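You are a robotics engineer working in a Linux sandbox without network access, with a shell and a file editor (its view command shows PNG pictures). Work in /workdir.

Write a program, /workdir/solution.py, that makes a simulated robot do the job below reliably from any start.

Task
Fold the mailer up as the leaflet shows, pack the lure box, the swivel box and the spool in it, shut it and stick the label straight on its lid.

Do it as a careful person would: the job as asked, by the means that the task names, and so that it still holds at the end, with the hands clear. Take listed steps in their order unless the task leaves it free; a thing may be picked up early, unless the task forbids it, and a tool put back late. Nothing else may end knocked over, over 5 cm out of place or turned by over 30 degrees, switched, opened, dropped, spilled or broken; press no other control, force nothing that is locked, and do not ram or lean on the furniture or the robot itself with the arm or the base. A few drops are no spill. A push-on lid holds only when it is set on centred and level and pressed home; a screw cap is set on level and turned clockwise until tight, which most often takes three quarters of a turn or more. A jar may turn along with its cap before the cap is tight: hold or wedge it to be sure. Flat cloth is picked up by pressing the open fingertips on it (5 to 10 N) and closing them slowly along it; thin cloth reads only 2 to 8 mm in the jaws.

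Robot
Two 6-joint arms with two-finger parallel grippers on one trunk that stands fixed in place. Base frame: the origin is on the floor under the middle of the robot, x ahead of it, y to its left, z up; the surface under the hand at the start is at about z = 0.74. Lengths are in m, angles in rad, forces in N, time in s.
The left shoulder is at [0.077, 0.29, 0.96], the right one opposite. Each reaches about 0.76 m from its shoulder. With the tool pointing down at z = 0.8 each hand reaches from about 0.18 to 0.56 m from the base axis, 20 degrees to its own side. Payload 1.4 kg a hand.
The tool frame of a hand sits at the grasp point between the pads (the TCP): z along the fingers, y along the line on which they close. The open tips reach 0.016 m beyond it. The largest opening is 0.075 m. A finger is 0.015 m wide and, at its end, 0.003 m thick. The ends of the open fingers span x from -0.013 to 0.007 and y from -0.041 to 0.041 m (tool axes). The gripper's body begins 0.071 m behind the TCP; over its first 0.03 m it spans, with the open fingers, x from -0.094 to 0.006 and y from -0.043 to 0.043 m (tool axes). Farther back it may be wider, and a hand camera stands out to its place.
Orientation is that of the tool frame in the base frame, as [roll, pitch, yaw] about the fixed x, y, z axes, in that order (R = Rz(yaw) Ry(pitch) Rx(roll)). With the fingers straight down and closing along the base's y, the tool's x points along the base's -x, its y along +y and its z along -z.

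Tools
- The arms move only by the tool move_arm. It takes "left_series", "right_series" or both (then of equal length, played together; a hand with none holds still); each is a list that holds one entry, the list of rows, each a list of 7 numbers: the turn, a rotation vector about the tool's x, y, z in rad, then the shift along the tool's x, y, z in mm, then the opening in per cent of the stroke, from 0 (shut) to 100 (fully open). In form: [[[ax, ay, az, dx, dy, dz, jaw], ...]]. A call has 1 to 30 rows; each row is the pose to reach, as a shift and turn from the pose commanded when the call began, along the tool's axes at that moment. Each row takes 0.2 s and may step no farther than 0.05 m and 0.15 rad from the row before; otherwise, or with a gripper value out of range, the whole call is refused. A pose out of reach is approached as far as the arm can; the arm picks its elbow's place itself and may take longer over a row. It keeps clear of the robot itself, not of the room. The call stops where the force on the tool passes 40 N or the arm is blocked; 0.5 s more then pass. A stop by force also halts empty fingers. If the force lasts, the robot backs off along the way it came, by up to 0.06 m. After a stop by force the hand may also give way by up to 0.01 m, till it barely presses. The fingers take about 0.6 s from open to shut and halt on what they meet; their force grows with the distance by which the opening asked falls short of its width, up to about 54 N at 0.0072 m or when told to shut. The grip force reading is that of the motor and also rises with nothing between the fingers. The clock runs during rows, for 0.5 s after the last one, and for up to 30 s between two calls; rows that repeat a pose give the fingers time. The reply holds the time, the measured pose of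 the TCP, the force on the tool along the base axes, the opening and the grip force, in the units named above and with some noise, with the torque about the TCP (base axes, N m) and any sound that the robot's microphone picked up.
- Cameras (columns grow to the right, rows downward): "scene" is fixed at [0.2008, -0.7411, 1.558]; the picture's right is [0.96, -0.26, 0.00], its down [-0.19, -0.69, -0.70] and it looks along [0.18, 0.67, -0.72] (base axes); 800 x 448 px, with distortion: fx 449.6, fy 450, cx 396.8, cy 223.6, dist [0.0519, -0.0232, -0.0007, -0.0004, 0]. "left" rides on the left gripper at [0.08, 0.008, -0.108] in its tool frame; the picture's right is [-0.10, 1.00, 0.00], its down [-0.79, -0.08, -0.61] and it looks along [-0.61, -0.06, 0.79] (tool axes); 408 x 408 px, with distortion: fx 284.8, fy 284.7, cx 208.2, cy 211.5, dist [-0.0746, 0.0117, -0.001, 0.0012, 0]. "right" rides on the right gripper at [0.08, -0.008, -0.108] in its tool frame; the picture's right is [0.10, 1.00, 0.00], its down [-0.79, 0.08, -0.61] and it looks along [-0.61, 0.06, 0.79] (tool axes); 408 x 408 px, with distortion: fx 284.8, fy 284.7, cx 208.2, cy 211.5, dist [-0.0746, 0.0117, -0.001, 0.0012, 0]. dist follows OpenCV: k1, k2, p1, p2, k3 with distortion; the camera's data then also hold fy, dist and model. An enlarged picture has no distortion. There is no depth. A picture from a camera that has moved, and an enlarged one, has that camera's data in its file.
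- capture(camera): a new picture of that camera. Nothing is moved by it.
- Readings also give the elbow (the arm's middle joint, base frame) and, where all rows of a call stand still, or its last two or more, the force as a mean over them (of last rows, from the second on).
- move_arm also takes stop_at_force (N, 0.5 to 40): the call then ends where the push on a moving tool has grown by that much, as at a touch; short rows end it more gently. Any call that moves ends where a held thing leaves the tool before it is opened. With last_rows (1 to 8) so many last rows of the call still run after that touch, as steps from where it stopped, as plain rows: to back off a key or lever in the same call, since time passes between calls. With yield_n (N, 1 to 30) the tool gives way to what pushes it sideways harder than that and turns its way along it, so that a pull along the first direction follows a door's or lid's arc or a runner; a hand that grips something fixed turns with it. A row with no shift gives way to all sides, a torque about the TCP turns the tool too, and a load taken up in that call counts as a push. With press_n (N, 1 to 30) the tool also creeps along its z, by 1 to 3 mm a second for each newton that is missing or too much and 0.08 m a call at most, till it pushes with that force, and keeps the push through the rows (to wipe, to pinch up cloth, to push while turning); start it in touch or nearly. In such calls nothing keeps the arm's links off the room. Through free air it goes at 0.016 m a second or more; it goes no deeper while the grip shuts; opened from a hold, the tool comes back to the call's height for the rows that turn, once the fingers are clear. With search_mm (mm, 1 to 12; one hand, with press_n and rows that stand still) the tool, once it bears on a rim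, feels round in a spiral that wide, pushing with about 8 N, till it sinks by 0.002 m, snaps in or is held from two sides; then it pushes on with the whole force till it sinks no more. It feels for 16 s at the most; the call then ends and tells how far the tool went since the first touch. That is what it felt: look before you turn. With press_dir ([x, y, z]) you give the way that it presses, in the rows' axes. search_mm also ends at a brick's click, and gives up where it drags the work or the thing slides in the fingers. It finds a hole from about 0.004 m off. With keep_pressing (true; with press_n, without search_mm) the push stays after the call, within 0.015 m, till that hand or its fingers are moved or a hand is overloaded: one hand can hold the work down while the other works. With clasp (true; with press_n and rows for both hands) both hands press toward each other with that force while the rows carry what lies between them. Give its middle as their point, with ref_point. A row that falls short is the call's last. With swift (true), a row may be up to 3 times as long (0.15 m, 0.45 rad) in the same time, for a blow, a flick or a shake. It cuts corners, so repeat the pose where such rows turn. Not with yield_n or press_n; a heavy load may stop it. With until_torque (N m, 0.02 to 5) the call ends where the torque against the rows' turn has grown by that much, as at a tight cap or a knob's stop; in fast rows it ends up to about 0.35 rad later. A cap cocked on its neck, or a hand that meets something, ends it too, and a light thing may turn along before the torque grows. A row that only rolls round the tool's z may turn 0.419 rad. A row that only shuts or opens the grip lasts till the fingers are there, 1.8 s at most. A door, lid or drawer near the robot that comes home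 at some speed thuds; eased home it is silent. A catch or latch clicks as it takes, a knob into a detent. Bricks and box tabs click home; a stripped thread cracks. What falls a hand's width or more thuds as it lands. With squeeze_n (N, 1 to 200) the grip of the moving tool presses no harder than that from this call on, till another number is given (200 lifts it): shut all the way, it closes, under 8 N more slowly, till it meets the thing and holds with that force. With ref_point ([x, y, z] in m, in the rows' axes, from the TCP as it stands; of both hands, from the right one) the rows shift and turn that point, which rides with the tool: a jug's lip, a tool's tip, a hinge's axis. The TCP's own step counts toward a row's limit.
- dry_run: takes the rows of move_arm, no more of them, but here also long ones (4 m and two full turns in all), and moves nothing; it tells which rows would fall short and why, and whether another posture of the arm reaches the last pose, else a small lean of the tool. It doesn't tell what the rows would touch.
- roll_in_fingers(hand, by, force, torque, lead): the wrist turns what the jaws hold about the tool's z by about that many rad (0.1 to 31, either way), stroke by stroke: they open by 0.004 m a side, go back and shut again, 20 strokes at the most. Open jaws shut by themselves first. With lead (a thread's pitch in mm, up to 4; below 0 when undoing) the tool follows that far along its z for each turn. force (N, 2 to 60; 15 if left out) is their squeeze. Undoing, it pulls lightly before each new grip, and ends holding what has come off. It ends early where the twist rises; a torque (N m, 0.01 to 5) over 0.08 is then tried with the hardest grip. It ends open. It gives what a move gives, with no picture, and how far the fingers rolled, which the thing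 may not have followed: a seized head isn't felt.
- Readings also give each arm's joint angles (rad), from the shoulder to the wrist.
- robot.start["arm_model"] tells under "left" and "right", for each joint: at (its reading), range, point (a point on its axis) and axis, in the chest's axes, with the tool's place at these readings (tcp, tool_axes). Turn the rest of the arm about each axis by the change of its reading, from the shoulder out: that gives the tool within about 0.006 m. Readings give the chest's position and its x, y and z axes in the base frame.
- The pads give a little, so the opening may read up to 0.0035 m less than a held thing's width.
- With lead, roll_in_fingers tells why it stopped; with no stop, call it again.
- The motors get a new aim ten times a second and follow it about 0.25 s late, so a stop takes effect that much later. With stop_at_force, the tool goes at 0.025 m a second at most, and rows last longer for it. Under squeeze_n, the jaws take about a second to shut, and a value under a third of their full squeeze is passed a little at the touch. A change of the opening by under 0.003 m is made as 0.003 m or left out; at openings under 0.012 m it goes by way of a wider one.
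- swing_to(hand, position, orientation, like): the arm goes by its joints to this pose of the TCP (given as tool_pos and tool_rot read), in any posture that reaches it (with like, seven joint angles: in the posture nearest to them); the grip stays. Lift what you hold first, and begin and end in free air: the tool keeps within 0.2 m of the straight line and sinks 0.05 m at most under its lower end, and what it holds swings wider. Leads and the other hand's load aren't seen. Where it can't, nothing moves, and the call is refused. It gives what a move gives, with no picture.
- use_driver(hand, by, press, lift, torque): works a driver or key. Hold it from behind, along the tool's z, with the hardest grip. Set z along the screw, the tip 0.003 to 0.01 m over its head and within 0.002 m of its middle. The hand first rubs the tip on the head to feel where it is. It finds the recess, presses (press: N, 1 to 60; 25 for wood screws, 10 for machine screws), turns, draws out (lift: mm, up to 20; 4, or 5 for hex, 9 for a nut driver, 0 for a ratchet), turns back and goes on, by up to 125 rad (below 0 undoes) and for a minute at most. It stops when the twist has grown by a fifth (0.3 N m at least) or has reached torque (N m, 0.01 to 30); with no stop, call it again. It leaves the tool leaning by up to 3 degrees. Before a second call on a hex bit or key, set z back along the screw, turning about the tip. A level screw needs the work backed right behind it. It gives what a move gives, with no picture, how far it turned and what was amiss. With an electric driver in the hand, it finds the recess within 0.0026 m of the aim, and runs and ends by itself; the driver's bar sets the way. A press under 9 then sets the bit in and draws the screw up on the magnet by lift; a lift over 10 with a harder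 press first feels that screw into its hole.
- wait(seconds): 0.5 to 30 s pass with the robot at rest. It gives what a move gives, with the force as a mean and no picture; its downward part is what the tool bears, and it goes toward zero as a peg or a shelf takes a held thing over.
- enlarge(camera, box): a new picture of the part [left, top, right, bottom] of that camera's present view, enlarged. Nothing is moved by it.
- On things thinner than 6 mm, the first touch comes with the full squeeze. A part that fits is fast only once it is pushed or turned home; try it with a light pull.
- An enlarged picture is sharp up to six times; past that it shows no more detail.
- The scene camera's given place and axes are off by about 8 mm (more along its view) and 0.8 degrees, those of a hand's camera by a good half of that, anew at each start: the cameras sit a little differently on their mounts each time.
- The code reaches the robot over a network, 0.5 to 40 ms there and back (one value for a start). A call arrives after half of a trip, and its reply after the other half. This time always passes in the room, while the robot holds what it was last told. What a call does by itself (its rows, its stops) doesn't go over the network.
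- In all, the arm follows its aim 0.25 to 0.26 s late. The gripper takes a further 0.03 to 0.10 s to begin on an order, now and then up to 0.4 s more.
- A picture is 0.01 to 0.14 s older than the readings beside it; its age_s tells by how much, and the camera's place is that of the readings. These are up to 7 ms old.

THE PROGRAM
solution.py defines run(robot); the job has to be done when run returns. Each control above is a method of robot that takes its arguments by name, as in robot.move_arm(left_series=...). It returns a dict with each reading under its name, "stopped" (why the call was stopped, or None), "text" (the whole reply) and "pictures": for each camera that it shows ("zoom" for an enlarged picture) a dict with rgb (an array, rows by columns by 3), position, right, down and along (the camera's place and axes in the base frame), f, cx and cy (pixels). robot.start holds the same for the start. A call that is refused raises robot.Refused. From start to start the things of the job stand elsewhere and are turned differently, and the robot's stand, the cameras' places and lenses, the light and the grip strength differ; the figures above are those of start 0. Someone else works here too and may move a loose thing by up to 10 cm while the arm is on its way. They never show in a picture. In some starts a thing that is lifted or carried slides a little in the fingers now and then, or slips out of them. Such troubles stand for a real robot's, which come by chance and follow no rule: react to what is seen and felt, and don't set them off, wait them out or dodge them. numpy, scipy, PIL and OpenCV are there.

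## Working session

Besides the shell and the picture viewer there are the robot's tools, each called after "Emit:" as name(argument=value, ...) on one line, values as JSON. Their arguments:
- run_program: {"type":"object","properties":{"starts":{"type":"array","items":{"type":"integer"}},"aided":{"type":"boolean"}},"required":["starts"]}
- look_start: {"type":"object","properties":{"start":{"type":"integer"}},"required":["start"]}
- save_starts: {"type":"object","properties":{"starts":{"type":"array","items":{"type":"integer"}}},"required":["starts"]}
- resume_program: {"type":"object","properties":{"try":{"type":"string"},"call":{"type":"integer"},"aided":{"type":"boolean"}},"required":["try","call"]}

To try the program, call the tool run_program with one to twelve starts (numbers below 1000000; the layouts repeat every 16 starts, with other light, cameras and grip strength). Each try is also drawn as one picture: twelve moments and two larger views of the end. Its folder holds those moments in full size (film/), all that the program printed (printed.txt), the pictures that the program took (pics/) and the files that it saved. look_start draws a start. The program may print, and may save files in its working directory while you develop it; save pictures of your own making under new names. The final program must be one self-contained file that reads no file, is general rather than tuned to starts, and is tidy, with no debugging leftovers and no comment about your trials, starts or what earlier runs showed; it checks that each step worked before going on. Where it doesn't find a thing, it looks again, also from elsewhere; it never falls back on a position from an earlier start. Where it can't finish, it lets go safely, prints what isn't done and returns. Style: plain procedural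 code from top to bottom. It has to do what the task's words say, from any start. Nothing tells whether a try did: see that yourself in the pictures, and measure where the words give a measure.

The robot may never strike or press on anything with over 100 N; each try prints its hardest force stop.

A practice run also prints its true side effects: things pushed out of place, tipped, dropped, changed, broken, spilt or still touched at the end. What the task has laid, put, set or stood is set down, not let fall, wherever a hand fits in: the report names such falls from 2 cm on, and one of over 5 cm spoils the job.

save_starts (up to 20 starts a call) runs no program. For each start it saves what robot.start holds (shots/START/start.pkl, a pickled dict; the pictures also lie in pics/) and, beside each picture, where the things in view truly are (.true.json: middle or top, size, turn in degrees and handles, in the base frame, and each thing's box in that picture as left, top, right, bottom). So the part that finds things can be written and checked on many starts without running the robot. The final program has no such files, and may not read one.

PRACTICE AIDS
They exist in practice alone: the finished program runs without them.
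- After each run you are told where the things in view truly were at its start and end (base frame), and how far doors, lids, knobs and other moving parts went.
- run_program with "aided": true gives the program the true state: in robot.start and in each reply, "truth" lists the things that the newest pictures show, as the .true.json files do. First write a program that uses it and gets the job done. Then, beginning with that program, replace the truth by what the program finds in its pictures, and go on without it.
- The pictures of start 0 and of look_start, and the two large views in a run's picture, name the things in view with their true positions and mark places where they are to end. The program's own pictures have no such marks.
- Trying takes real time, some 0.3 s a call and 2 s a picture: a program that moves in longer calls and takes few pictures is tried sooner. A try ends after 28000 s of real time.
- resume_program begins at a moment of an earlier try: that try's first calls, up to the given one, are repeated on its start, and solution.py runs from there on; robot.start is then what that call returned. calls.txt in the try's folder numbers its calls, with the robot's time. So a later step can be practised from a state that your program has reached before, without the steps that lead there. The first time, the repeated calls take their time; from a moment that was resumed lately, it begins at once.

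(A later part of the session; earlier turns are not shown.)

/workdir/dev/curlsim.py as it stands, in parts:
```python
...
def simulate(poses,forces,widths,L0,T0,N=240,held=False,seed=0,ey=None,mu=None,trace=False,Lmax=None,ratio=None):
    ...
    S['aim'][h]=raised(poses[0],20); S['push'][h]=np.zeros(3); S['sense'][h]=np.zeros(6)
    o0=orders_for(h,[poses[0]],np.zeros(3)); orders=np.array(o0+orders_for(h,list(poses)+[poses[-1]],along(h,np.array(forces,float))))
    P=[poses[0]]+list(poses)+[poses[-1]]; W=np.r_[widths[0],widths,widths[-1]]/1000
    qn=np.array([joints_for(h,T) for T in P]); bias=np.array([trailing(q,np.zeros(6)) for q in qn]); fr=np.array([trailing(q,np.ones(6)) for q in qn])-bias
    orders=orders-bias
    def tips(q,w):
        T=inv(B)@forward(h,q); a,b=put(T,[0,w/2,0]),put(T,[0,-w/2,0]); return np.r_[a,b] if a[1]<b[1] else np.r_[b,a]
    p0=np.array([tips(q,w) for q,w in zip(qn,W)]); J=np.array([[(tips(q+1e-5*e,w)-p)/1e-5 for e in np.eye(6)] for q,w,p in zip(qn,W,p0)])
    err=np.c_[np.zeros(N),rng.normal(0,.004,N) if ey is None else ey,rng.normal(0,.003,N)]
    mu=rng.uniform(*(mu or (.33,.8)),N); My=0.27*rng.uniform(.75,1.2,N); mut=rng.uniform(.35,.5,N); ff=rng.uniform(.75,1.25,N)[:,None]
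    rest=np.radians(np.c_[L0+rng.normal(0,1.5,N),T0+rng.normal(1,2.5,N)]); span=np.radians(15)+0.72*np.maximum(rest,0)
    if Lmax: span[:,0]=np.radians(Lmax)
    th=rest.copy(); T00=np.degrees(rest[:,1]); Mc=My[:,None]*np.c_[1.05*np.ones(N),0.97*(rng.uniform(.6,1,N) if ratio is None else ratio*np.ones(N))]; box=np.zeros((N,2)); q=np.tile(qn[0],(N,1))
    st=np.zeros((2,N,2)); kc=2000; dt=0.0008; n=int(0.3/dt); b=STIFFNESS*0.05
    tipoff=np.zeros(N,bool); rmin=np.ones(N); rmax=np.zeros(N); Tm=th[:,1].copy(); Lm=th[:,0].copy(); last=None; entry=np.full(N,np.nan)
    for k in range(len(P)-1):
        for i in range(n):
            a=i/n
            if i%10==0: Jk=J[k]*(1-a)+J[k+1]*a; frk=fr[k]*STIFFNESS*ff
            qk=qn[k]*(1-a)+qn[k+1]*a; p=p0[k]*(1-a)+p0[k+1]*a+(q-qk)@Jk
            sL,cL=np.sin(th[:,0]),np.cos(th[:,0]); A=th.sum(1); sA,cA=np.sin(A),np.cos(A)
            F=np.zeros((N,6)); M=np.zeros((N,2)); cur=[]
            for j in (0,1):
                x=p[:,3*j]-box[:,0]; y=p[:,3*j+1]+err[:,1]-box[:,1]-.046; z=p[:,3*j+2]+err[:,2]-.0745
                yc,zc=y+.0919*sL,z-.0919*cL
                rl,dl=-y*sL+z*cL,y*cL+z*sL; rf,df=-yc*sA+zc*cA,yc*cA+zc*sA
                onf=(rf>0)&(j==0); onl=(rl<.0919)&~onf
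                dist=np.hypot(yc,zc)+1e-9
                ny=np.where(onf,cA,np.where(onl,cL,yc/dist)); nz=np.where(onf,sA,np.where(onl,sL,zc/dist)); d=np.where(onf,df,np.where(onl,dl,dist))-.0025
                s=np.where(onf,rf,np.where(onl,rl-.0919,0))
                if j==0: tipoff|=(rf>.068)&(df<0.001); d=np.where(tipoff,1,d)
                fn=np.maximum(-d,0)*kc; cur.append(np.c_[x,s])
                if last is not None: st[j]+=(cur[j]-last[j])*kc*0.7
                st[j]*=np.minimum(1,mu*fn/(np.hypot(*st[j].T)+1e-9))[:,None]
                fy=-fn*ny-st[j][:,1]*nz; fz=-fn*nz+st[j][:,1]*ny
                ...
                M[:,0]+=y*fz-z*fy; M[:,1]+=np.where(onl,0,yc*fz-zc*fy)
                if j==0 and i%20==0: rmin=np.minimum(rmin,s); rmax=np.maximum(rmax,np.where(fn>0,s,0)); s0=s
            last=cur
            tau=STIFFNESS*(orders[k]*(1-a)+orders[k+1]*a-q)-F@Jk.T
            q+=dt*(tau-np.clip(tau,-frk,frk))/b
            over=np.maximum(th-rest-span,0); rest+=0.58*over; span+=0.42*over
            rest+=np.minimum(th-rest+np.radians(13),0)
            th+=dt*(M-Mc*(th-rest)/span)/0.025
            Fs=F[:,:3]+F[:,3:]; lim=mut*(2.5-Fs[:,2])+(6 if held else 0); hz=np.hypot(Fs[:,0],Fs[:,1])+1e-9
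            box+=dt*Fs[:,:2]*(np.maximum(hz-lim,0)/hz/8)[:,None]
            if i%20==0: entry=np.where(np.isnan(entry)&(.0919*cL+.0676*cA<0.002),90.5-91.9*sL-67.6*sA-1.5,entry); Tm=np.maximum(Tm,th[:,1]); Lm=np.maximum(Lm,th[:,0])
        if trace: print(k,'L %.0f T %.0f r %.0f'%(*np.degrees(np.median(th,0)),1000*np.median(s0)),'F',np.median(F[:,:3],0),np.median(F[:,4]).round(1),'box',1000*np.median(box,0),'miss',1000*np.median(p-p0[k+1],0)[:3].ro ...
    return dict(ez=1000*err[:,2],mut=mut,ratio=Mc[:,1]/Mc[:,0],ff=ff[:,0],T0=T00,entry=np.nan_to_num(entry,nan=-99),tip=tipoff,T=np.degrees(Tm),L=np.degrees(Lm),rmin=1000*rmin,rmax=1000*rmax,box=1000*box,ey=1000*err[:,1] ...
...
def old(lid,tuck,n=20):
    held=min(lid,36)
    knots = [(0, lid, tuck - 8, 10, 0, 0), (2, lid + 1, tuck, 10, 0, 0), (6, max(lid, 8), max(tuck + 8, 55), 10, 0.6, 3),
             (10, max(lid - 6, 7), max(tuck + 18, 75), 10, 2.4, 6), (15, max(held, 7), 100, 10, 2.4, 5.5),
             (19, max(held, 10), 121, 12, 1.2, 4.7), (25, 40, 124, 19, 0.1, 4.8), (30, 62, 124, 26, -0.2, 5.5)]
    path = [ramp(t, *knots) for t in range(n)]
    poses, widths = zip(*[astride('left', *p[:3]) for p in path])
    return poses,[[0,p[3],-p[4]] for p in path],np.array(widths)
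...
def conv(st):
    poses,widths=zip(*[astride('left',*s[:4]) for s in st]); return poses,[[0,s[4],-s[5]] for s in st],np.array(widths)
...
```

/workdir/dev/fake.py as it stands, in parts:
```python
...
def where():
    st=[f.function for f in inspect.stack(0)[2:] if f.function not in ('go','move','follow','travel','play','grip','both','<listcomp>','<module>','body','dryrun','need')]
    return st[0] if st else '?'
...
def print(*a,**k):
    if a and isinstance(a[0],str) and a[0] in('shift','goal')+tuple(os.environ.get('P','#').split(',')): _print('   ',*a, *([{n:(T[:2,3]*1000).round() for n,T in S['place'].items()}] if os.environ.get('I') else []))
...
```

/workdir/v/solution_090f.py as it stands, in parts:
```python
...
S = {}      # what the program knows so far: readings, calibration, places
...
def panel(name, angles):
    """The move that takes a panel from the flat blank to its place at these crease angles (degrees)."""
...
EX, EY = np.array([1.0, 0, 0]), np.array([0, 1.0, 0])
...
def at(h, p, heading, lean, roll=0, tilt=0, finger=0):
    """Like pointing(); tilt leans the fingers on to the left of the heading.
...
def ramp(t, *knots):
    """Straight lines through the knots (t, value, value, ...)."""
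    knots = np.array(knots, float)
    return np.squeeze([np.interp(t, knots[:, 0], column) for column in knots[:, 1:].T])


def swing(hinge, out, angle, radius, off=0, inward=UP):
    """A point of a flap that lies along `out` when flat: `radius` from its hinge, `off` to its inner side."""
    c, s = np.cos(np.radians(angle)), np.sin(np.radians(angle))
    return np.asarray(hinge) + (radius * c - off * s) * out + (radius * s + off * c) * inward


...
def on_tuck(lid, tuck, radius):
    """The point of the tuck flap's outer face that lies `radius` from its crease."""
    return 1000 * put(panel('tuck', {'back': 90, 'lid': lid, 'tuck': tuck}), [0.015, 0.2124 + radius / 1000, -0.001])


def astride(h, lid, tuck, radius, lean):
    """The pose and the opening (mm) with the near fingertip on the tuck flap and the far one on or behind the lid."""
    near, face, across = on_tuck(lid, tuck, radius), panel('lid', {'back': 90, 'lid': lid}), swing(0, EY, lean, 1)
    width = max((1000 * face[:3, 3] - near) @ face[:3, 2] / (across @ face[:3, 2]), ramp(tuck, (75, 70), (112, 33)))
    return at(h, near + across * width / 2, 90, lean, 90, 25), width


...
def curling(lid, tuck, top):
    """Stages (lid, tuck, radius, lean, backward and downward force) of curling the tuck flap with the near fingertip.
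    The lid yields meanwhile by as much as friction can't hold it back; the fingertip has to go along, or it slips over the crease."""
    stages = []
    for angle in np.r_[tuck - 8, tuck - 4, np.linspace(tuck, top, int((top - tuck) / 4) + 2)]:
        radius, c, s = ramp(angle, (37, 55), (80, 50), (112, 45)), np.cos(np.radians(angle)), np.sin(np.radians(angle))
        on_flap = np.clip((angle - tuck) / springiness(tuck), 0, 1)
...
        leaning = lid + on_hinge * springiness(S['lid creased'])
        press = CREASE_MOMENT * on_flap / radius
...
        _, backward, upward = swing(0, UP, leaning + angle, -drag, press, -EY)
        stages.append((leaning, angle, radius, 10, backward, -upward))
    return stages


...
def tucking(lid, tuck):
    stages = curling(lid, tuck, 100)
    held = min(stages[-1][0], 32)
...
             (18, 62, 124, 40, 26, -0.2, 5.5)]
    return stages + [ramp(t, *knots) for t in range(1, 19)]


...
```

```bash
cd /workdir; python3 - <<'EOF'
s=open('dev/curlsim.py').read()
s=s.replace("onf=(rf>0)&(j==0);","onf=(rf>0)&(rf<.069)&((df>-.004)|(j==0))&((rl>.0919)|(dl<0)|(j==0));")
s=s.replace("lim=mut*(2.5-Fs[:,2])+(6 if held else 0)","lim=mut*(Wt-Fs[:,2]); lim=np.where(Fs[:,1]>0,np.minimum(lim,np.maximum(Wt*.04-Fs[:,2]*(.0475-p[:,1]+box[:,1]),0)/np.maximum(p[:,2],.05)),lim)+(6 if held else 0)")
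s=s.replace("tipoff=np.zeros(N,bool);","Wt=rng.uniform(*WT,N); tipoff=np.zeros(N,bool);").replace("rng.normal(0,.004,N) if ey","rng.normal(-.002,.0035,N) if ey").replace("(.33,.8)","(.5,.9)").replace("rng.uniform(.6,1,N) if ratio","rng.uniform(.6,.85,N) if ratio")
s=s.replace("poses, widths = zip(*[astride('left', *p[:3]) for p in path])","poses, widths = zip(*[astride0(*p[:3]) for p in path])")
s+='''
WT=(1.0,1.8)
def astride0(lid,tuck,lean,r=None,close=((75,70),(112,35))):
    near=on_tuck(lid,tuck,r or ramp(lid,(20,44),(55,40))); face,across=panel('lid',{'back':90,'lid':lid}),swing(0,EY,lean,1)
    width=max((1000*face[:3,3]-near)@face[:3,2]/(across@face[:3,2]),ramp(tuck,*close))
    return at('left',near+across*width/2,90,lean,90,25),width
def kn(knots,close=((75,70),(112,35))):
    path=[ramp(t,*knots) for t in range(knots[-1][0]+1)]
    poses,widths=zip(*[astride0(p[0],p[1],p[3],p[2],close) for p in path]); return poses,[[0,p[4],-p[5]] for p in path],np.array(widths)
def rep(tag,r):
    e=r['entry']; got=e>-98; pc=lambda v:np.percentile(v,[5,50,95]).round().astype(int)
    print(tag,'lost %.2f tip %.2f'%((r['end'][:,1]<75).mean(),r['tip'].mean()),'entry',pc(e[got]) if got.any() else '','none %.2f'%(1-got.mean()),'Tmax',pc(r['T']),'Lend',pc(r['end'][:,0]),'boxy',pc(r['box'][:,1]),'rmax',pc(r['rmax']),flush=True)
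'''
open('dev/curlsim.py','w').write(s)
EOF
cat > dev/c1.py <<'EOF'
exec(open('/workdir/dev/curlsim.py').read())
S['lid creased']=8
L,T=7,61
tail=[(19,10,121,44,12,1.2,4.7),(25,40,124,41.7,19,.1,4.8),(30,62,124,40,26,-.2,5.5)]
if sys.argv[1]=='a':
  rep('old first',simulate(*old(6,37,31),6,37,N=200)); rep('091',simulate(*conv(tucking(L,T)),L,T,N=200)); rep('A',simulate(*old(L,T,31),L,T,N=200))
else:
  rep('A2',simulate(*kn([(0,L,T-8,44,10,0,0),(2,L,T,44,10,0,0),(6,L+4,T+14,42,10,.5,2.2),(10,L+5,92,41,10,1.3,3.8),(15,L+5,108,42,10,1.5,4.6)]+[(19,L+6,121,44,12,1.2,4.7)]+tail[1:],((90,72),(114,35))),L,T,N=200))
  rep('A3',simulate(*kn([(0,L,T-8,42,10,0,0),(2,L,T,42,10,0,0),(6,L+3,T+12,40,10,.6,3),(10,L+3,88,39,10,1.8,5),(15,L+4,106,41,10,1.8,5.2)]+[(19,L+6,121,43,12,1.2,4.7)]+tail[1:],((85,72),(113,35))),L,T,N=200))
  rep('A4',simulate(*kn([(0,L,T-8,44,10,0,0),(2,L,T,44,10,0,0),(6,L+1,T+8,43,10,.6,3),(10,L,T+18,42,10,2.4,6),(15,L,100,42,10,2.4,5.5)]+[(19,L+3,121,44,12,1.2,4.7)]+tail[1:],((85,72),(112,35))),L,T,N=200))
EOF
python3 dev/c1.py a > /tmp/a.txt & python3 dev/c1.py b; wait; cat /tmp/a.txt
```

```text
A2 lost 0.27 tip 0.00 entry [-15  -2   7] none 0.00 Tmax [111 119 125] Lend [63 76 83] boxy [ 0  6 12] rmax [41 45 51]
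A3 lost 0.46 tip 0.00 entry [-21  -6   5] none 0.00 Tmax [109 116 123] Lend [70 79 84] boxy [ 2  8 14] rmax [39 43 49]
A4 lost 0.72 tip 0.00 entry [-27 -10   2] none 0.00 Tmax [108 115 123] Lend [72 80 86] boxy [ 4 10 16] rmax [40 44 51]
old first lost 0.76 tip 0.00 entry [-40 -16   7] none 0.01 Tmax [ 98 112 123] Lend [69 80 86] boxy [ 1 11 19] rmax [39 45 51]
091 lost 0.07 tip 0.00 entry [-13  12  20] none 0.02 Tmax [112 131 138] Lend [49 62 78] boxy [ 0  1 10] rmax [48 54 60]
A lost 0.71 tip 0.00 entry [-26  -9   3] none 0.00 Tmax [108 116 123] Lend [72 80 86] boxy [ 4 10 16] rmax [40 45 51]
```

```bash
cd /workdir; for k in 126 133 136 137 138; do echo "## $k"; awk '/ in: |PROVOKE/{p=1} p' runs/091_start$k/out.txt | grep -v "^==\|every row" | sed -E 's/ [lr][fb]e~?=[0-9-]*//g; s/ [lr][OTIW]~?=[0-9-]*//g; s/ [FB]~?=(89|90|91)//g; s/,74[0-9],/,/; s/^ *//; s/([0-9]\.[0-9]{3})[0-9]+/\1/g; s/err\([^)]*\)//' | tr '\n' ' ' | sed -E 's/ (\[[0-9]+\] )/\n\1/g' | grep -v "held:\|pinched:\|look r\|pulled" | head -19 | cut -c1-84; done
```

```text
## 126
[415] in: M(493,-7,y-82,t0) Lid=83 Tuck=62 [ 19.9 -12.3 -26.3] 0.044
[417] down: M(508,-5,y-85,t0) Lid=58 Tuck=74 [ 39.7 -25.7 -42.5]
[421] look l 0.97 M(522,-24,-80)  Lid=43/41 Tuck=64/63
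[430] look l 0.98 M(519,-25,-81)  Lid=43/43 Tuck=65/63
[434] lifted: M(533,-12,y-79,t0) B=88 Lid=-3 Tuck=70 [-2.9  0.3  4.6]
[438] look l 0.98 M(521,-23,-81)  Lid=14/14 Tuck=54/56
[443] look l 0.97 M(521,-26,-81)  Lid=13/14 Tuck=55/56
[448] in: M(554,-10,y-83,t0) Lid=84 Tuck=62 [  9.2  -6.5 -15.4] 0.043
[450] down: M(560,-10,y-84,t0) Lid=86 Tuck=47 [6.6 7.4 1. ]
[454] look l 0.93 M(542,-30,-84)  Lid=52/52 Tuck=52/50
[463] look l 0.94 M(543,-30,-82)  Lid=52/51 Tuck=51/50
[467] lifted: M(557,-16,y-80,t0) Lid=27 Tuck=56 [ 10.6 -10.5  -8.3]
[471] look l 1.00 M(546,-29,-81)  Lid=27/27 Tuck=61/56
[476] look l 0.97 M(547,-29,-80)  Lid=26/27 Tuck=53/56
[481] in: M(583,-13,y-81,t0) Lid=84 Tuck=61 [  9.4  -5.9 -15.4] 0.043
[483] down: M(587,-13,y-81,t0) Lid=86 Tuck=47 [7.  6.1 1.4] FAILED the lid is not sh
[486] fail: M(581,-17,y-79,t0) Lid=52 Tuck=49
[495] look l 0.96 M(568,-33,-81)  Lid=52/52 Tuck=52/49
[504] look l 0.93 M(570,-31,-80)  Lid=52/51 Tuck=51/50
## 133
PROVOKE
[378] half: M(462,-28,y-64,t0) Lid=66 Tuck=52
[383] provoked: M(462,-28,y-64,t0) Lid=86 Tuck=42
[388] look l 0.98 M(452,-27,-61)  Lid=48/48 Tuck=45/42
[397] look l 0.97 M(457,-24,-59)  Lid=48/48 Tuck=44/42
[401] lifted: M(468,-30,y-59,t0) B=88 Lid=-6 Tuck=48 [-1.9  0.6  4.3]
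[405] look l 0.99 M(461,-24,-58)  Lid=11/12 Tuck=40/42
[409] curled: M(469,-30,y-60,t0) Lid=35 Tuck=114 [ 7.5  5.7 -7.6]
[413] look l 1.00 M(459,-23,-59)  Lid=22/23 Tuck=64/59
[418] look l 0.98 M(461,-22,-58)  Lid=22/23 Tuck=63/59
[423] in: M(495,-15,y-65,t0) Lid=81 Tuck=60 [  6.8  -2.1 -12. ] 0.045
[425] down: M(498,-12,y-65,t0) Lid=86 Tuck=44 [ 7.1  9.4 -0.4]
[429] look l 0.97 M(484,-13,-62)  Lid=51/51 Tuck=52/48
[438] look l 0.96 M(487,-12,-60)  Lid=51/50 Tuck=51/48
[442] lifted: M(499,-18,y-60,t0) B=88 Lid=-5 Tuck=57 [-1.9 -0.   4.3]
[446] look l 0.97 M(492,-11,-59)  Lid=11/12 Tuck=48/50
[451] look l 0.98 M(490,-9,-59)  Lid=12/12 Tuck=48/50
[456] in: M(526,-6,y-66,t0) Lid=82 Tuck=59 [  9.5  -2.2 -14.6] 0.044
[458] down: M(528,-4,y-66,t0) Lid=86 Tuck=44 [ 8.5  8.4 -0.8]
## 136
PROVOKE
[391] half: M(433,-17,y-40,t0) Lid=23 Tuck=61
[396] provoked: M(409,-45,y-41,t0) Lid=28 Tuck=60
[401] look l 0.97 M(398,-54,-35)  Lid=13/12 Tuck=59/60
[406] in: M(400,-56,y-38,t0) Lid=60 Tuck=119 [3.4 0.2 2.2] 0.045
[414] down: M(398,-58,y-38,t0) Lid=92 Tuck=88 [ 5.3  7.9 -4.1] ! 417 None ['left han
[425] look l 1.00 M(400,-54,-36)  Lid=80/91 Tuck=95/88
[429] down: M(398,-60,y-38,t0) Lid=92 Tuck=88 [19.6  9.2 -2.9]
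[434] look l 0.99 M(404,-59,-35)  Lid=81/92 Tuck=95/88
[438] down: M(402,-66,y-37,t0) Lid=92 Tuck=88 [19.5  9.4 -2.5]
[443] look l 0.99 M(409,-69,-35)  Lid=81/92 Tuck=95/88
[447] down: M(408,-76,y-37,t0) Lid=92 Tuck=88 [18.3 11.1 -3. ]
[452] look l 0.93 M(414,-76,-34)  Lid=81/92 Tuck=95/88
[456] down: M(412,-83,y-36,t0) Lid=92 Tuck=88 [17.3 11.8 -3.2] FAILED the lid is not
[460] fail: M(418,-95,y-36,t0) Lid=92 Tuck=88
[469] look l 0.98 M(420,-89,-34)  Lid=80/92 Tuck=95/88
[473] down: M(418,-96,y-36,t0) Lid=92 Tuck=88 [16.9 11.9 -3.4] ! 477 None ['left han
[485] look l 0.88 M(422,-95,-34)  Lid=80/92 Tuck=94/88
[489] down: M(419,-101,y-36,t0) Lid=92 Tuck=88 [17.8 11.7 -3.1] ! 493 None ['left ha
## 137
[386] in: M(475,32,y-56,t0) Lid=29 Tuck=142 [ 0.2 12.   3.2] 0.044
[394] down: M(456,20,y-58,t8) Lid=20 Tuck=101 [-2.4 17.4 16.9]
[398] look l 0.97 M(442,13,-58)  Lid=11/12 Tuck=79/78
[402] in: M(456,20,y-59,t0) Lid=53 Tuck=131 [2.6 6.4 3.7] 0.044
[410] down: M(452,20,y-58,t0) Lid=92 Tuck=88 [ 5.1  3.  -0.5]
[414] look l 0.98 M(440,15,-59)  Lid=115/90 Tuck=90/90 label (12, 35) 4.5 0.000 [-2.
[432] look l 0.74 M(439,15,-58)   held label [-2.1  3.6] [-0.3 78.  14.6] 0.91 laid 
[441] drawn: M(452,18,y-58,t0) Lid=92 Tuck=88 drawn [-0.2 -0.4  0.7] [ 0.8 -2.3  0.8
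[448] look l 0.99 M(438,13,-59)   label at (array([12. , -0.1, 75. ]), np.float64(1.
[461] look l 0.98 M(441,13,-58)   label at (array([17.2,  1.6, 75. ]), np.float64(2.
[463] look l 0.98 M(442,12,-59)  Lid=86/82 Tuck=91/97 
## 138
PROVOKE
[385] half: M(458,-33,y-63,t0) Lid=46 Tuck=94
[390] provoked: M(494,-21,y-72,t0) Lid=24 Tuck=69
[395] look l 0.96 M(499,10,-83)  Lid=23/21 Tuck=54/57
[400] in: M(534,-1,y-89,t0) Lid=82 Tuck=56 [  5.1  -7.1 -14. ] 0.043
[402] down: M(537,0,y-89,t0) Lid=87 Tuck=43 [ 4.1  3.8 -1.4]
[406] look l 0.94 M(522,13,-87)  Lid=51/52 Tuck=51/45
[419] look l 0.97 M(526,10,-86)  Lid=52/51 Tuck=47/45
[423] lifted: M(537,-2,y-87,t0) Lid=48 Tuck=46 [-2.4  8.   5.7]
[427] look l 0.53 M(495,32,-85)  Lid=42/48 Tuck=66/46
[429] look l 0.95 M(529,11,-85)  Lid=49/48 Tuck=47/46
[433] lifted: M(537,-2,y-87,t0) Lid=-1 Tuck=50 [-5.6  4.5  8.6]
[437] look l 0.36 M(493,30,-74)  Lid=42/16 Tuck=-10/45
[439] look l 0.95 M(531,12,-85)  Lid=16/16 Tuck=43/45
[443] curled: M(537,-2,y-87,t0) Lid=12 Tuck=55 [ 5.8 24.5  1.9]
[447] look l 0.65 M(517,23,-75)  Lid=32/16 Tuck=83/49
[451] lifted: M(537,-2,y-87,t0) Lid=8 Tuck=49 [-4.3  0.9  3. ]
[455] look l 0.98 M(530,12,-85)  Lid=16/16 Tuck=44/46
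[459] curled: M(537,-2,y-87,t0) Lid=12 Tuck=52 [ 6.7 25.2  3.9]
```

```bash
cd /workdir && cat src/70_shut.py && cat src/80_main.py
```

```text
# ---------------------------------------------------------------- shutting the mailer

LID_LENGTH, CREASE_MOMENT, FRICTION = 92, 250, 0.4      # the lid's length (mm), a crease's strength (N mm), a fingertip on card
# Folding a wing: the front fingertip's place (x, y) and the opening, from row to row.
WING = [(0, 126, 60, 0), (3, 126, 48, 0), (6, 123, 32, 0), (9, 114, 17, 20), (12, 100, 6, 52), (15, 85, 2, 59),
        (18, 70, 4, 55), (21, 56, 12, 42), (24, 46, 22, 28), (27, 39, 31, 19), (29, 37, 34, 16)]


def on_wing(h, x, y, width):
    return at(h, [x, y + width / 2, 120], 180, 62)


def squeeze_wing(h):
    """Sweep the wing round and squeeze it flat against the lid, so that it springs back to a right angle."""
    T = on_wing(h, 126, 64, 0)
    travel(h, shifted(T, along(h, [0.05, 0, 0.01])), jaw=0)
    go(h, T)
    for first in (0, 12):
        rows = np.r_[first:30, 29, 29, 27:11:-2]
        path = [ramp(t, *WING) for t in rows]
        forces = [swing(0, EX, np.degrees(np.arctan2(50 - y, x - 82)), 0, ramp(t, (2, 0), (5, 3), (19, 3), (26, 0)), -EY)
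                  for t, (x, y, _) in zip(range(first, 30), path)]
        follow(h, [on_wing(h, *p) for p in path], forces + [np.zeros(3)], [p[2] / 0.75 for p in path], rest=0)
        go(h, on_wing(h, 112, 0, 60), jaw=80)
        see('wing', h); print(miss(h), S['reply'][h+'_grip_width'])


def tuck_pinch(h, angle):
    return on('tuck', {'back': 90, 'lid': angle / 12, 'tuck': angle}, at(h, [45, 246, 1.5], 225, 90, -90))


def on_side_wall():
    return at('right', [89, -30, 78], 120, 55, -90)


def bend_tuck(h):
    """Pinch the tuck flap and bend it forward."""
    T = tuck_pinch(h, 0)
    travel(h, backed(T, 65), jaw=50)
    go(h, T, rest=1)
    go(h, T, jaw=0, rest=3)
    see('pinched', h); print(miss(h), S['reply'][h+'_grip_width'])
    top = max(t for t in range(60, 84, 2) if t == 60 or room(h, tuck_pinch(h, t)) > 0.06)
    follow(h, [tuck_pinch(h, t) for t in np.linspace(0, top, 17)], np.linspace([0, 0, 0], [0, 1.5, 0], 4))
    see('tuck', h); snap('tuck'); print(top, miss(h))
    follow(h, [tuck_pinch(h, t) for t in np.linspace(top, 42, 6)], [0, 0, 0])
    go(h, S['aim'][h], jaw=40, rest=3)
    go(h, backed(S['aim'][h], 70))


def on_tuck(lid, tuck, radius):
    """The point of the tuck flap's outer face that lies `radius` from its crease."""
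    return 1000 * put(panel('tuck', {'back': 90, 'lid': lid, 'tuck': tuck}), [0.015, 0.2124 + radius / 1000, -0.001])


def astride(h, lid, tuck, radius, lean):
    """The pose and the opening (mm) with the near fingertip on the tuck flap and the far one on or behind the lid."""
    near, face, across = on_tuck(lid, tuck, radius), panel('lid', {'back': 90, 'lid': lid}), swing(0, EY, lean, 1)
    width = max((1000 * face[:3, 3] - near) @ face[:3, 2] / (across @ face[:3, 2]), ramp(tuck, (75, 70), (112, 33)))
    return at(h, near + across * width / 2, 90, lean, 90, 25), width


def springiness(angle):
    """How far a crease that was left at this angle bends as a spring before it gives for good."""
    return 15 + 0.72 * max(angle, 0)


def curling(lid, tuck, top):
    """Stages (lid, tuck, radius, lean, backward and downward force) of curling the tuck flap with the near fingertip.
    The lid yields meanwhile by as much as friction can't hold it back; the fingertip has to go along, or it slips over the crease."""
    stages = []
    for angle in np.r_[tuck - 8, tuck - 4, np.linspace(tuck, top, int((top - tuck) / 4) + 2)]:
        radius, c, s = ramp(angle, (37, 55), (80, 50), (112, 45)), np.cos(np.radians(angle)), np.sin(np.radians(angle))
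        on_flap = np.clip((angle - tuck) / springiness(tuck), 0, 1)
        on_hinge = on_flap * max(1 + LID_LENGTH / radius * (c - FRICTION * s), 0.4)
        leaning = lid + on_hinge * springiness(S['lid creased'])
        press = CREASE_MOMENT * on_flap / radius
        drag = (press * (radius + LID_LENGTH * c) - CREASE_MOMENT * on_hinge) / (LID_LENGTH * s)
        _, backward, upward = swing(0, UP, leaning + angle, -drag, press, -EY)
        stages.append((leaning, angle, radius, 10, backward, -upward))
    return stages


def run_astride(h, stages):
    poses, widths = zip(*[astride(h, *stage[:4]) for stage in stages])
    travel(h, raised(poses[0], 40), jaw=widths[0] / 0.75)
    go(h, poses[0])
    follow(h, poses, [[0, backward, -downward] for *_, backward, downward in stages], np.array(widths) / 0.75, rest=0)
    return widths[-1]


def curl_tuck(h, lid, tuck):
    """Bend the tuck flap on past a right angle, and let it spring back."""
    stages = curling(lid, tuck, 112)
    run_astride(h, stages + stages[-1:])
    see('curled'); print(miss(h))
    back = [astride(h, *stage[:4]) for stage in curling(lid, 52, 112)[::-3]]
    follow(h, [T for T, _ in back], [0, 0, 0], [width / 0.75 for _, width in back], rest=0)
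    go(h, raised(S['aim'][h], 40))


def lift_lid(h, lid, tuck):
    """Push the lid upright again by the tuck flap's end."""
    poses = [at(h, on_tuck(angle, tuck, 67) - [0, 6, 18], 90, 10, 90, 25) for angle in np.linspace(lid, -9, 16)]
    ready = shifted(poses[0], along(h, -0.02 * EY))
    travel(h, raised(ready, 70), jaw=0)
    go(h, ready)
    follow(h, poses, [0, 0.7, 0], rest=2)
    see('lifted'); print(miss(h))
    let_go(h, 60)


def on_lid(h, lid, lean, width, radius):
    """The pose with the far fingertip on the lid, `radius` from its hinge."""
    spot = 1000 * put(panel('lid', {'back': 90, 'lid': lid}), [0.015, 0.1205 + radius / 1000, -0.001])
    return at(h, spot - swing(0, EY, lean, width / 2), 90, lean, 90, 25)


def tucking(lid, tuck):
    stages = curling(lid, tuck, 100)
    held = min(stages[-1][0], 32)
    knots = [(0, *stages[-1]), (5, held, 124, 45, 12, 1.6, 4.6), (7, held + 4, 130, 45, 13, 1.3, 4.6), (13, 42, 134, 44, 20, 0.7, 5),
             (18, 62, 124, 40, 26, -0.2, 5.5)]
    return stages + [ramp(t, *knots) for t in range(1, 19)]


def tuck_in(h, lid, tuck):
    """Curl the tuck flap under the lid, lower it behind the front wall, and push the lid down after it."""
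    width = run_astride(h, tucking(lid, tuck))
    see('in'); print(miss(h), S['reply'][h+'_grip_width'])
    pull = 0.2
    for _ in range(3):
        if miss(h)[1] > -2:
            pull = min(pull + min((miss(h)[1] + 5) / 8, 1.3), 3.2)
            follow(h, [S['aim'][h]] * 3, [0, -pull, -5.5])
            see('pulled'); print(pull, miss(h))
    # The near finger stays on the tuck flap till the lid is so level that the far one no longer slides down it.
    knots = [(0, 62, 26, width, pull, 5.5), (4, 72, 12, 44, pull, 9), (6, 74, 10, 44, pull, 9), (10, 84, 0, 47, 0.5 + pull / 2, 10),
             (12, 84, 0, 48, 0.5 + pull / 2, 10), (15, 88, 0, 75, pull / 2, 11), (17, 93, 4, 75, 0, 12)]
    path = [ramp(t, *knots) for t in range(1, 20)]
    follow(h, [on_lid(h, *p[:3], 48) for p in path], [[0, -p[3], -p[4]] for p in path], [p[2] / 0.75 for p in path], rest=0)
    see('down'); print(miss(h))
    let_go(h, 50)


def press_lid(h):
    angles = np.arange(53, 94, 4)
    travel(h, raised(on_lid(h, 50, 16, 75, 62), 40), jaw=100)
    go(h, on_lid(h, 50, 16, 75, 62), step=0.012)
    follow(h, [on_lid(h, a, 16, 75, 62) for a in angles], [-ramp(a, (53, 2), (62, 7), (92, 12)) * UP for a in angles], 100, rest=2)
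    see('down'); snap('down'); print(miss(h))
    let_go(h, 50)


def shutting_poses():
    h = 'left'
    poses = [backed(tuck_pinch(h, 0), 65), tuck_pinch(h, 0), tuck_pinch(h, 75), raised(astride(h, 6, 25, 44, 10)[0], 40),
             astride(h, 10, 120, 44, 12)[0], on_lid(h, 92, 8, 75, 46)]
    T = label_pinch(S['box'] @ LABEL_SPOT, 14, 40)
    return [(h, P, 80) for P in poses] + [('right', P, 20) for P in (T, raised(T, 80), backed(T, 40), on_side_wall())]


def fold_wing(h):
    """The other hand holds the front wall meanwhile. Only from its side can the wing's angle be seen well."""
    holder, wing = OTHER[h], ('wing', -SIDE[h])
    look(holder, 'back', doubt=1.5)
    take_front_wall(holder, 90, 0, DEEP if holder == 'left' else SHALLOW)
    turn_front_wall(holder, 90)
    shift_mailer(holder, [(h, on_wing(h, *p), 50) for p in ((176, 64, 0), (100, 6, 45), (37, 34, 16), (70, 4, 48))]
                 + [(h, fork(h, 90, 0, 96, -21, 55), 55)], (-96, -84, -72))
    look(h, 'back')
    squeeze_wing(h)
    look(h, 'back', guesses=({wing: 92}, {wing: 10}))
    travel(h, aside(h))
    if h == 'left':
        shift_mailer(holder, shutting_poses(), (-80, -68, -56))
    release_front_wall(holder)
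    S['angles']['back'] = 90
    angle, _ = look(holder, wing, 'lid', doubt=1.5, guesses=({wing: 92}, {wing: 65}, {wing: 10}))
    travel(holder, aside(holder))
    need(angle > 84, 'a wing does not stay folded')


def look_at_lid(h, *states):
    lid, tuck = look(h, 'lid', 'tuck', doubt=1.5, guesses=[dict(lid=lid, tuck=tuck) for lid, tuck in states] + [{}])
    S['lid creased'] = max(S.get('lid creased', 0), lid)
    return lid, tuck


def ready_to_tuck(lid, tuck):
    return lid < 28 and tuck > 46


def prebend_tuck():
    """One hand holds the mailer down while the other sets the lid upright and bends the tuck flap well forward."""
    h = 'left'
    look('right', 'lid', doubt=1.5)
    travel('right', raised(backed(on_side_wall(), 30), 25), jaw=0)
    hold('right', on_side_wall(), 12)
    see('held'); print(miss('right'))
    for _ in range(6):
        lid, tuck = look_at_lid(h, (2, 0), (6, 36), (8, 58), (22, 38))
        if ready_to_tuck(lid, tuck):
            stand_aside('right')
            return
        if lid >= 28:
            lift_lid(h, lid, tuck)
        elif tuck < 22:
            bend_tuck(h)
        else:
            curl_tuck(h, lid, tuck)
    raise Failed('the tuck flap does not stay bent')


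def shut_lid():
    h = 'left'
    for _ in range(5):
        lid, tuck = look_at_lid(h, (8, 58), (25, 70), (52, 36), (52, 60), (55, 110), (72, 98), (90, 90))
        if lid > 84:
            S['angles'].update(lid=90, tuck=90)
            return
        need(put(S['box'], SLABS['floor'])[:, 0].min() > S['front edge'] + 0.01, "the mailer has slid to the table's edge")
        if lid > 44 and lid + tuck > 145:
            press_lid(h)
        elif ready_to_tuck(lid, tuck):
            tuck_in(h, lid, tuck)
        else:
            travel(h, aside(h))
            prebend_tuck()
    raise Failed('the lid is not shut')


# ---------------------------------------------------------------- the job

def pack_items():
    for name in ITEMS:
        if name in S['place']:
            pack(name)
    travel('left', aside('left'))


def retire():
    """Stop pressing, open the fingers, and draw both hands back."""
    for h in HANDS:
        move(h, S['aim'][h], push=np.zeros(3), rest=1)
    for h in HANDS:
        grip(h, max(S['jaw'][h], 45), squeeze_n=200)
        if S['aim'][h][2, 3] < TABLE + 0.15:
            move(h, raised(backed(S['aim'][h], 55), 30))
        play({h: arc(h, S['aim'][h], parked(h))})


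def attempt(step, tries):
    """Do a step; if it fails, draw the hands back and begin it again. Returns None, or why it could not be done."""
    for left in reversed(range(tries)):
        try:
            step()
            return None
        except (Failed, S['robot'].Refused) as cause:
            if not left:
                return cause
            attempt(retire, 1)


def run(robot):
    steps = [('find the things and make room', lambda: make_ready(calibrate()), 2), ('fold the mailer up', fold_up, 1),
             ('pack the lure box, the swivel box and the spool', pack_items, 2),
             ("fold the lid's right wing", lambda: fold_wing('right'), 3), ("fold the lid's left wing", lambda: fold_wing('left'), 3),
             ('bend the tuck flap', prebend_tuck, 2), ('shut the lid', shut_lid, 2), ('stick the label on', stick_label, 1),
             ('see that the lid is still shut', shut_lid, 1)]
    begin(robot)
    for done, (_, step, tries) in enumerate(steps):
        cause = attempt(step, tries)
        if cause:
            print(f'Gave up: {cause}. Not done: ' + '; '.join(name for name, _, _ in steps[done:]) + '.')
            break
    cause = attempt(retire, 1)
    if cause:
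        print(f'The hands could not be drawn back: {cause}')
```

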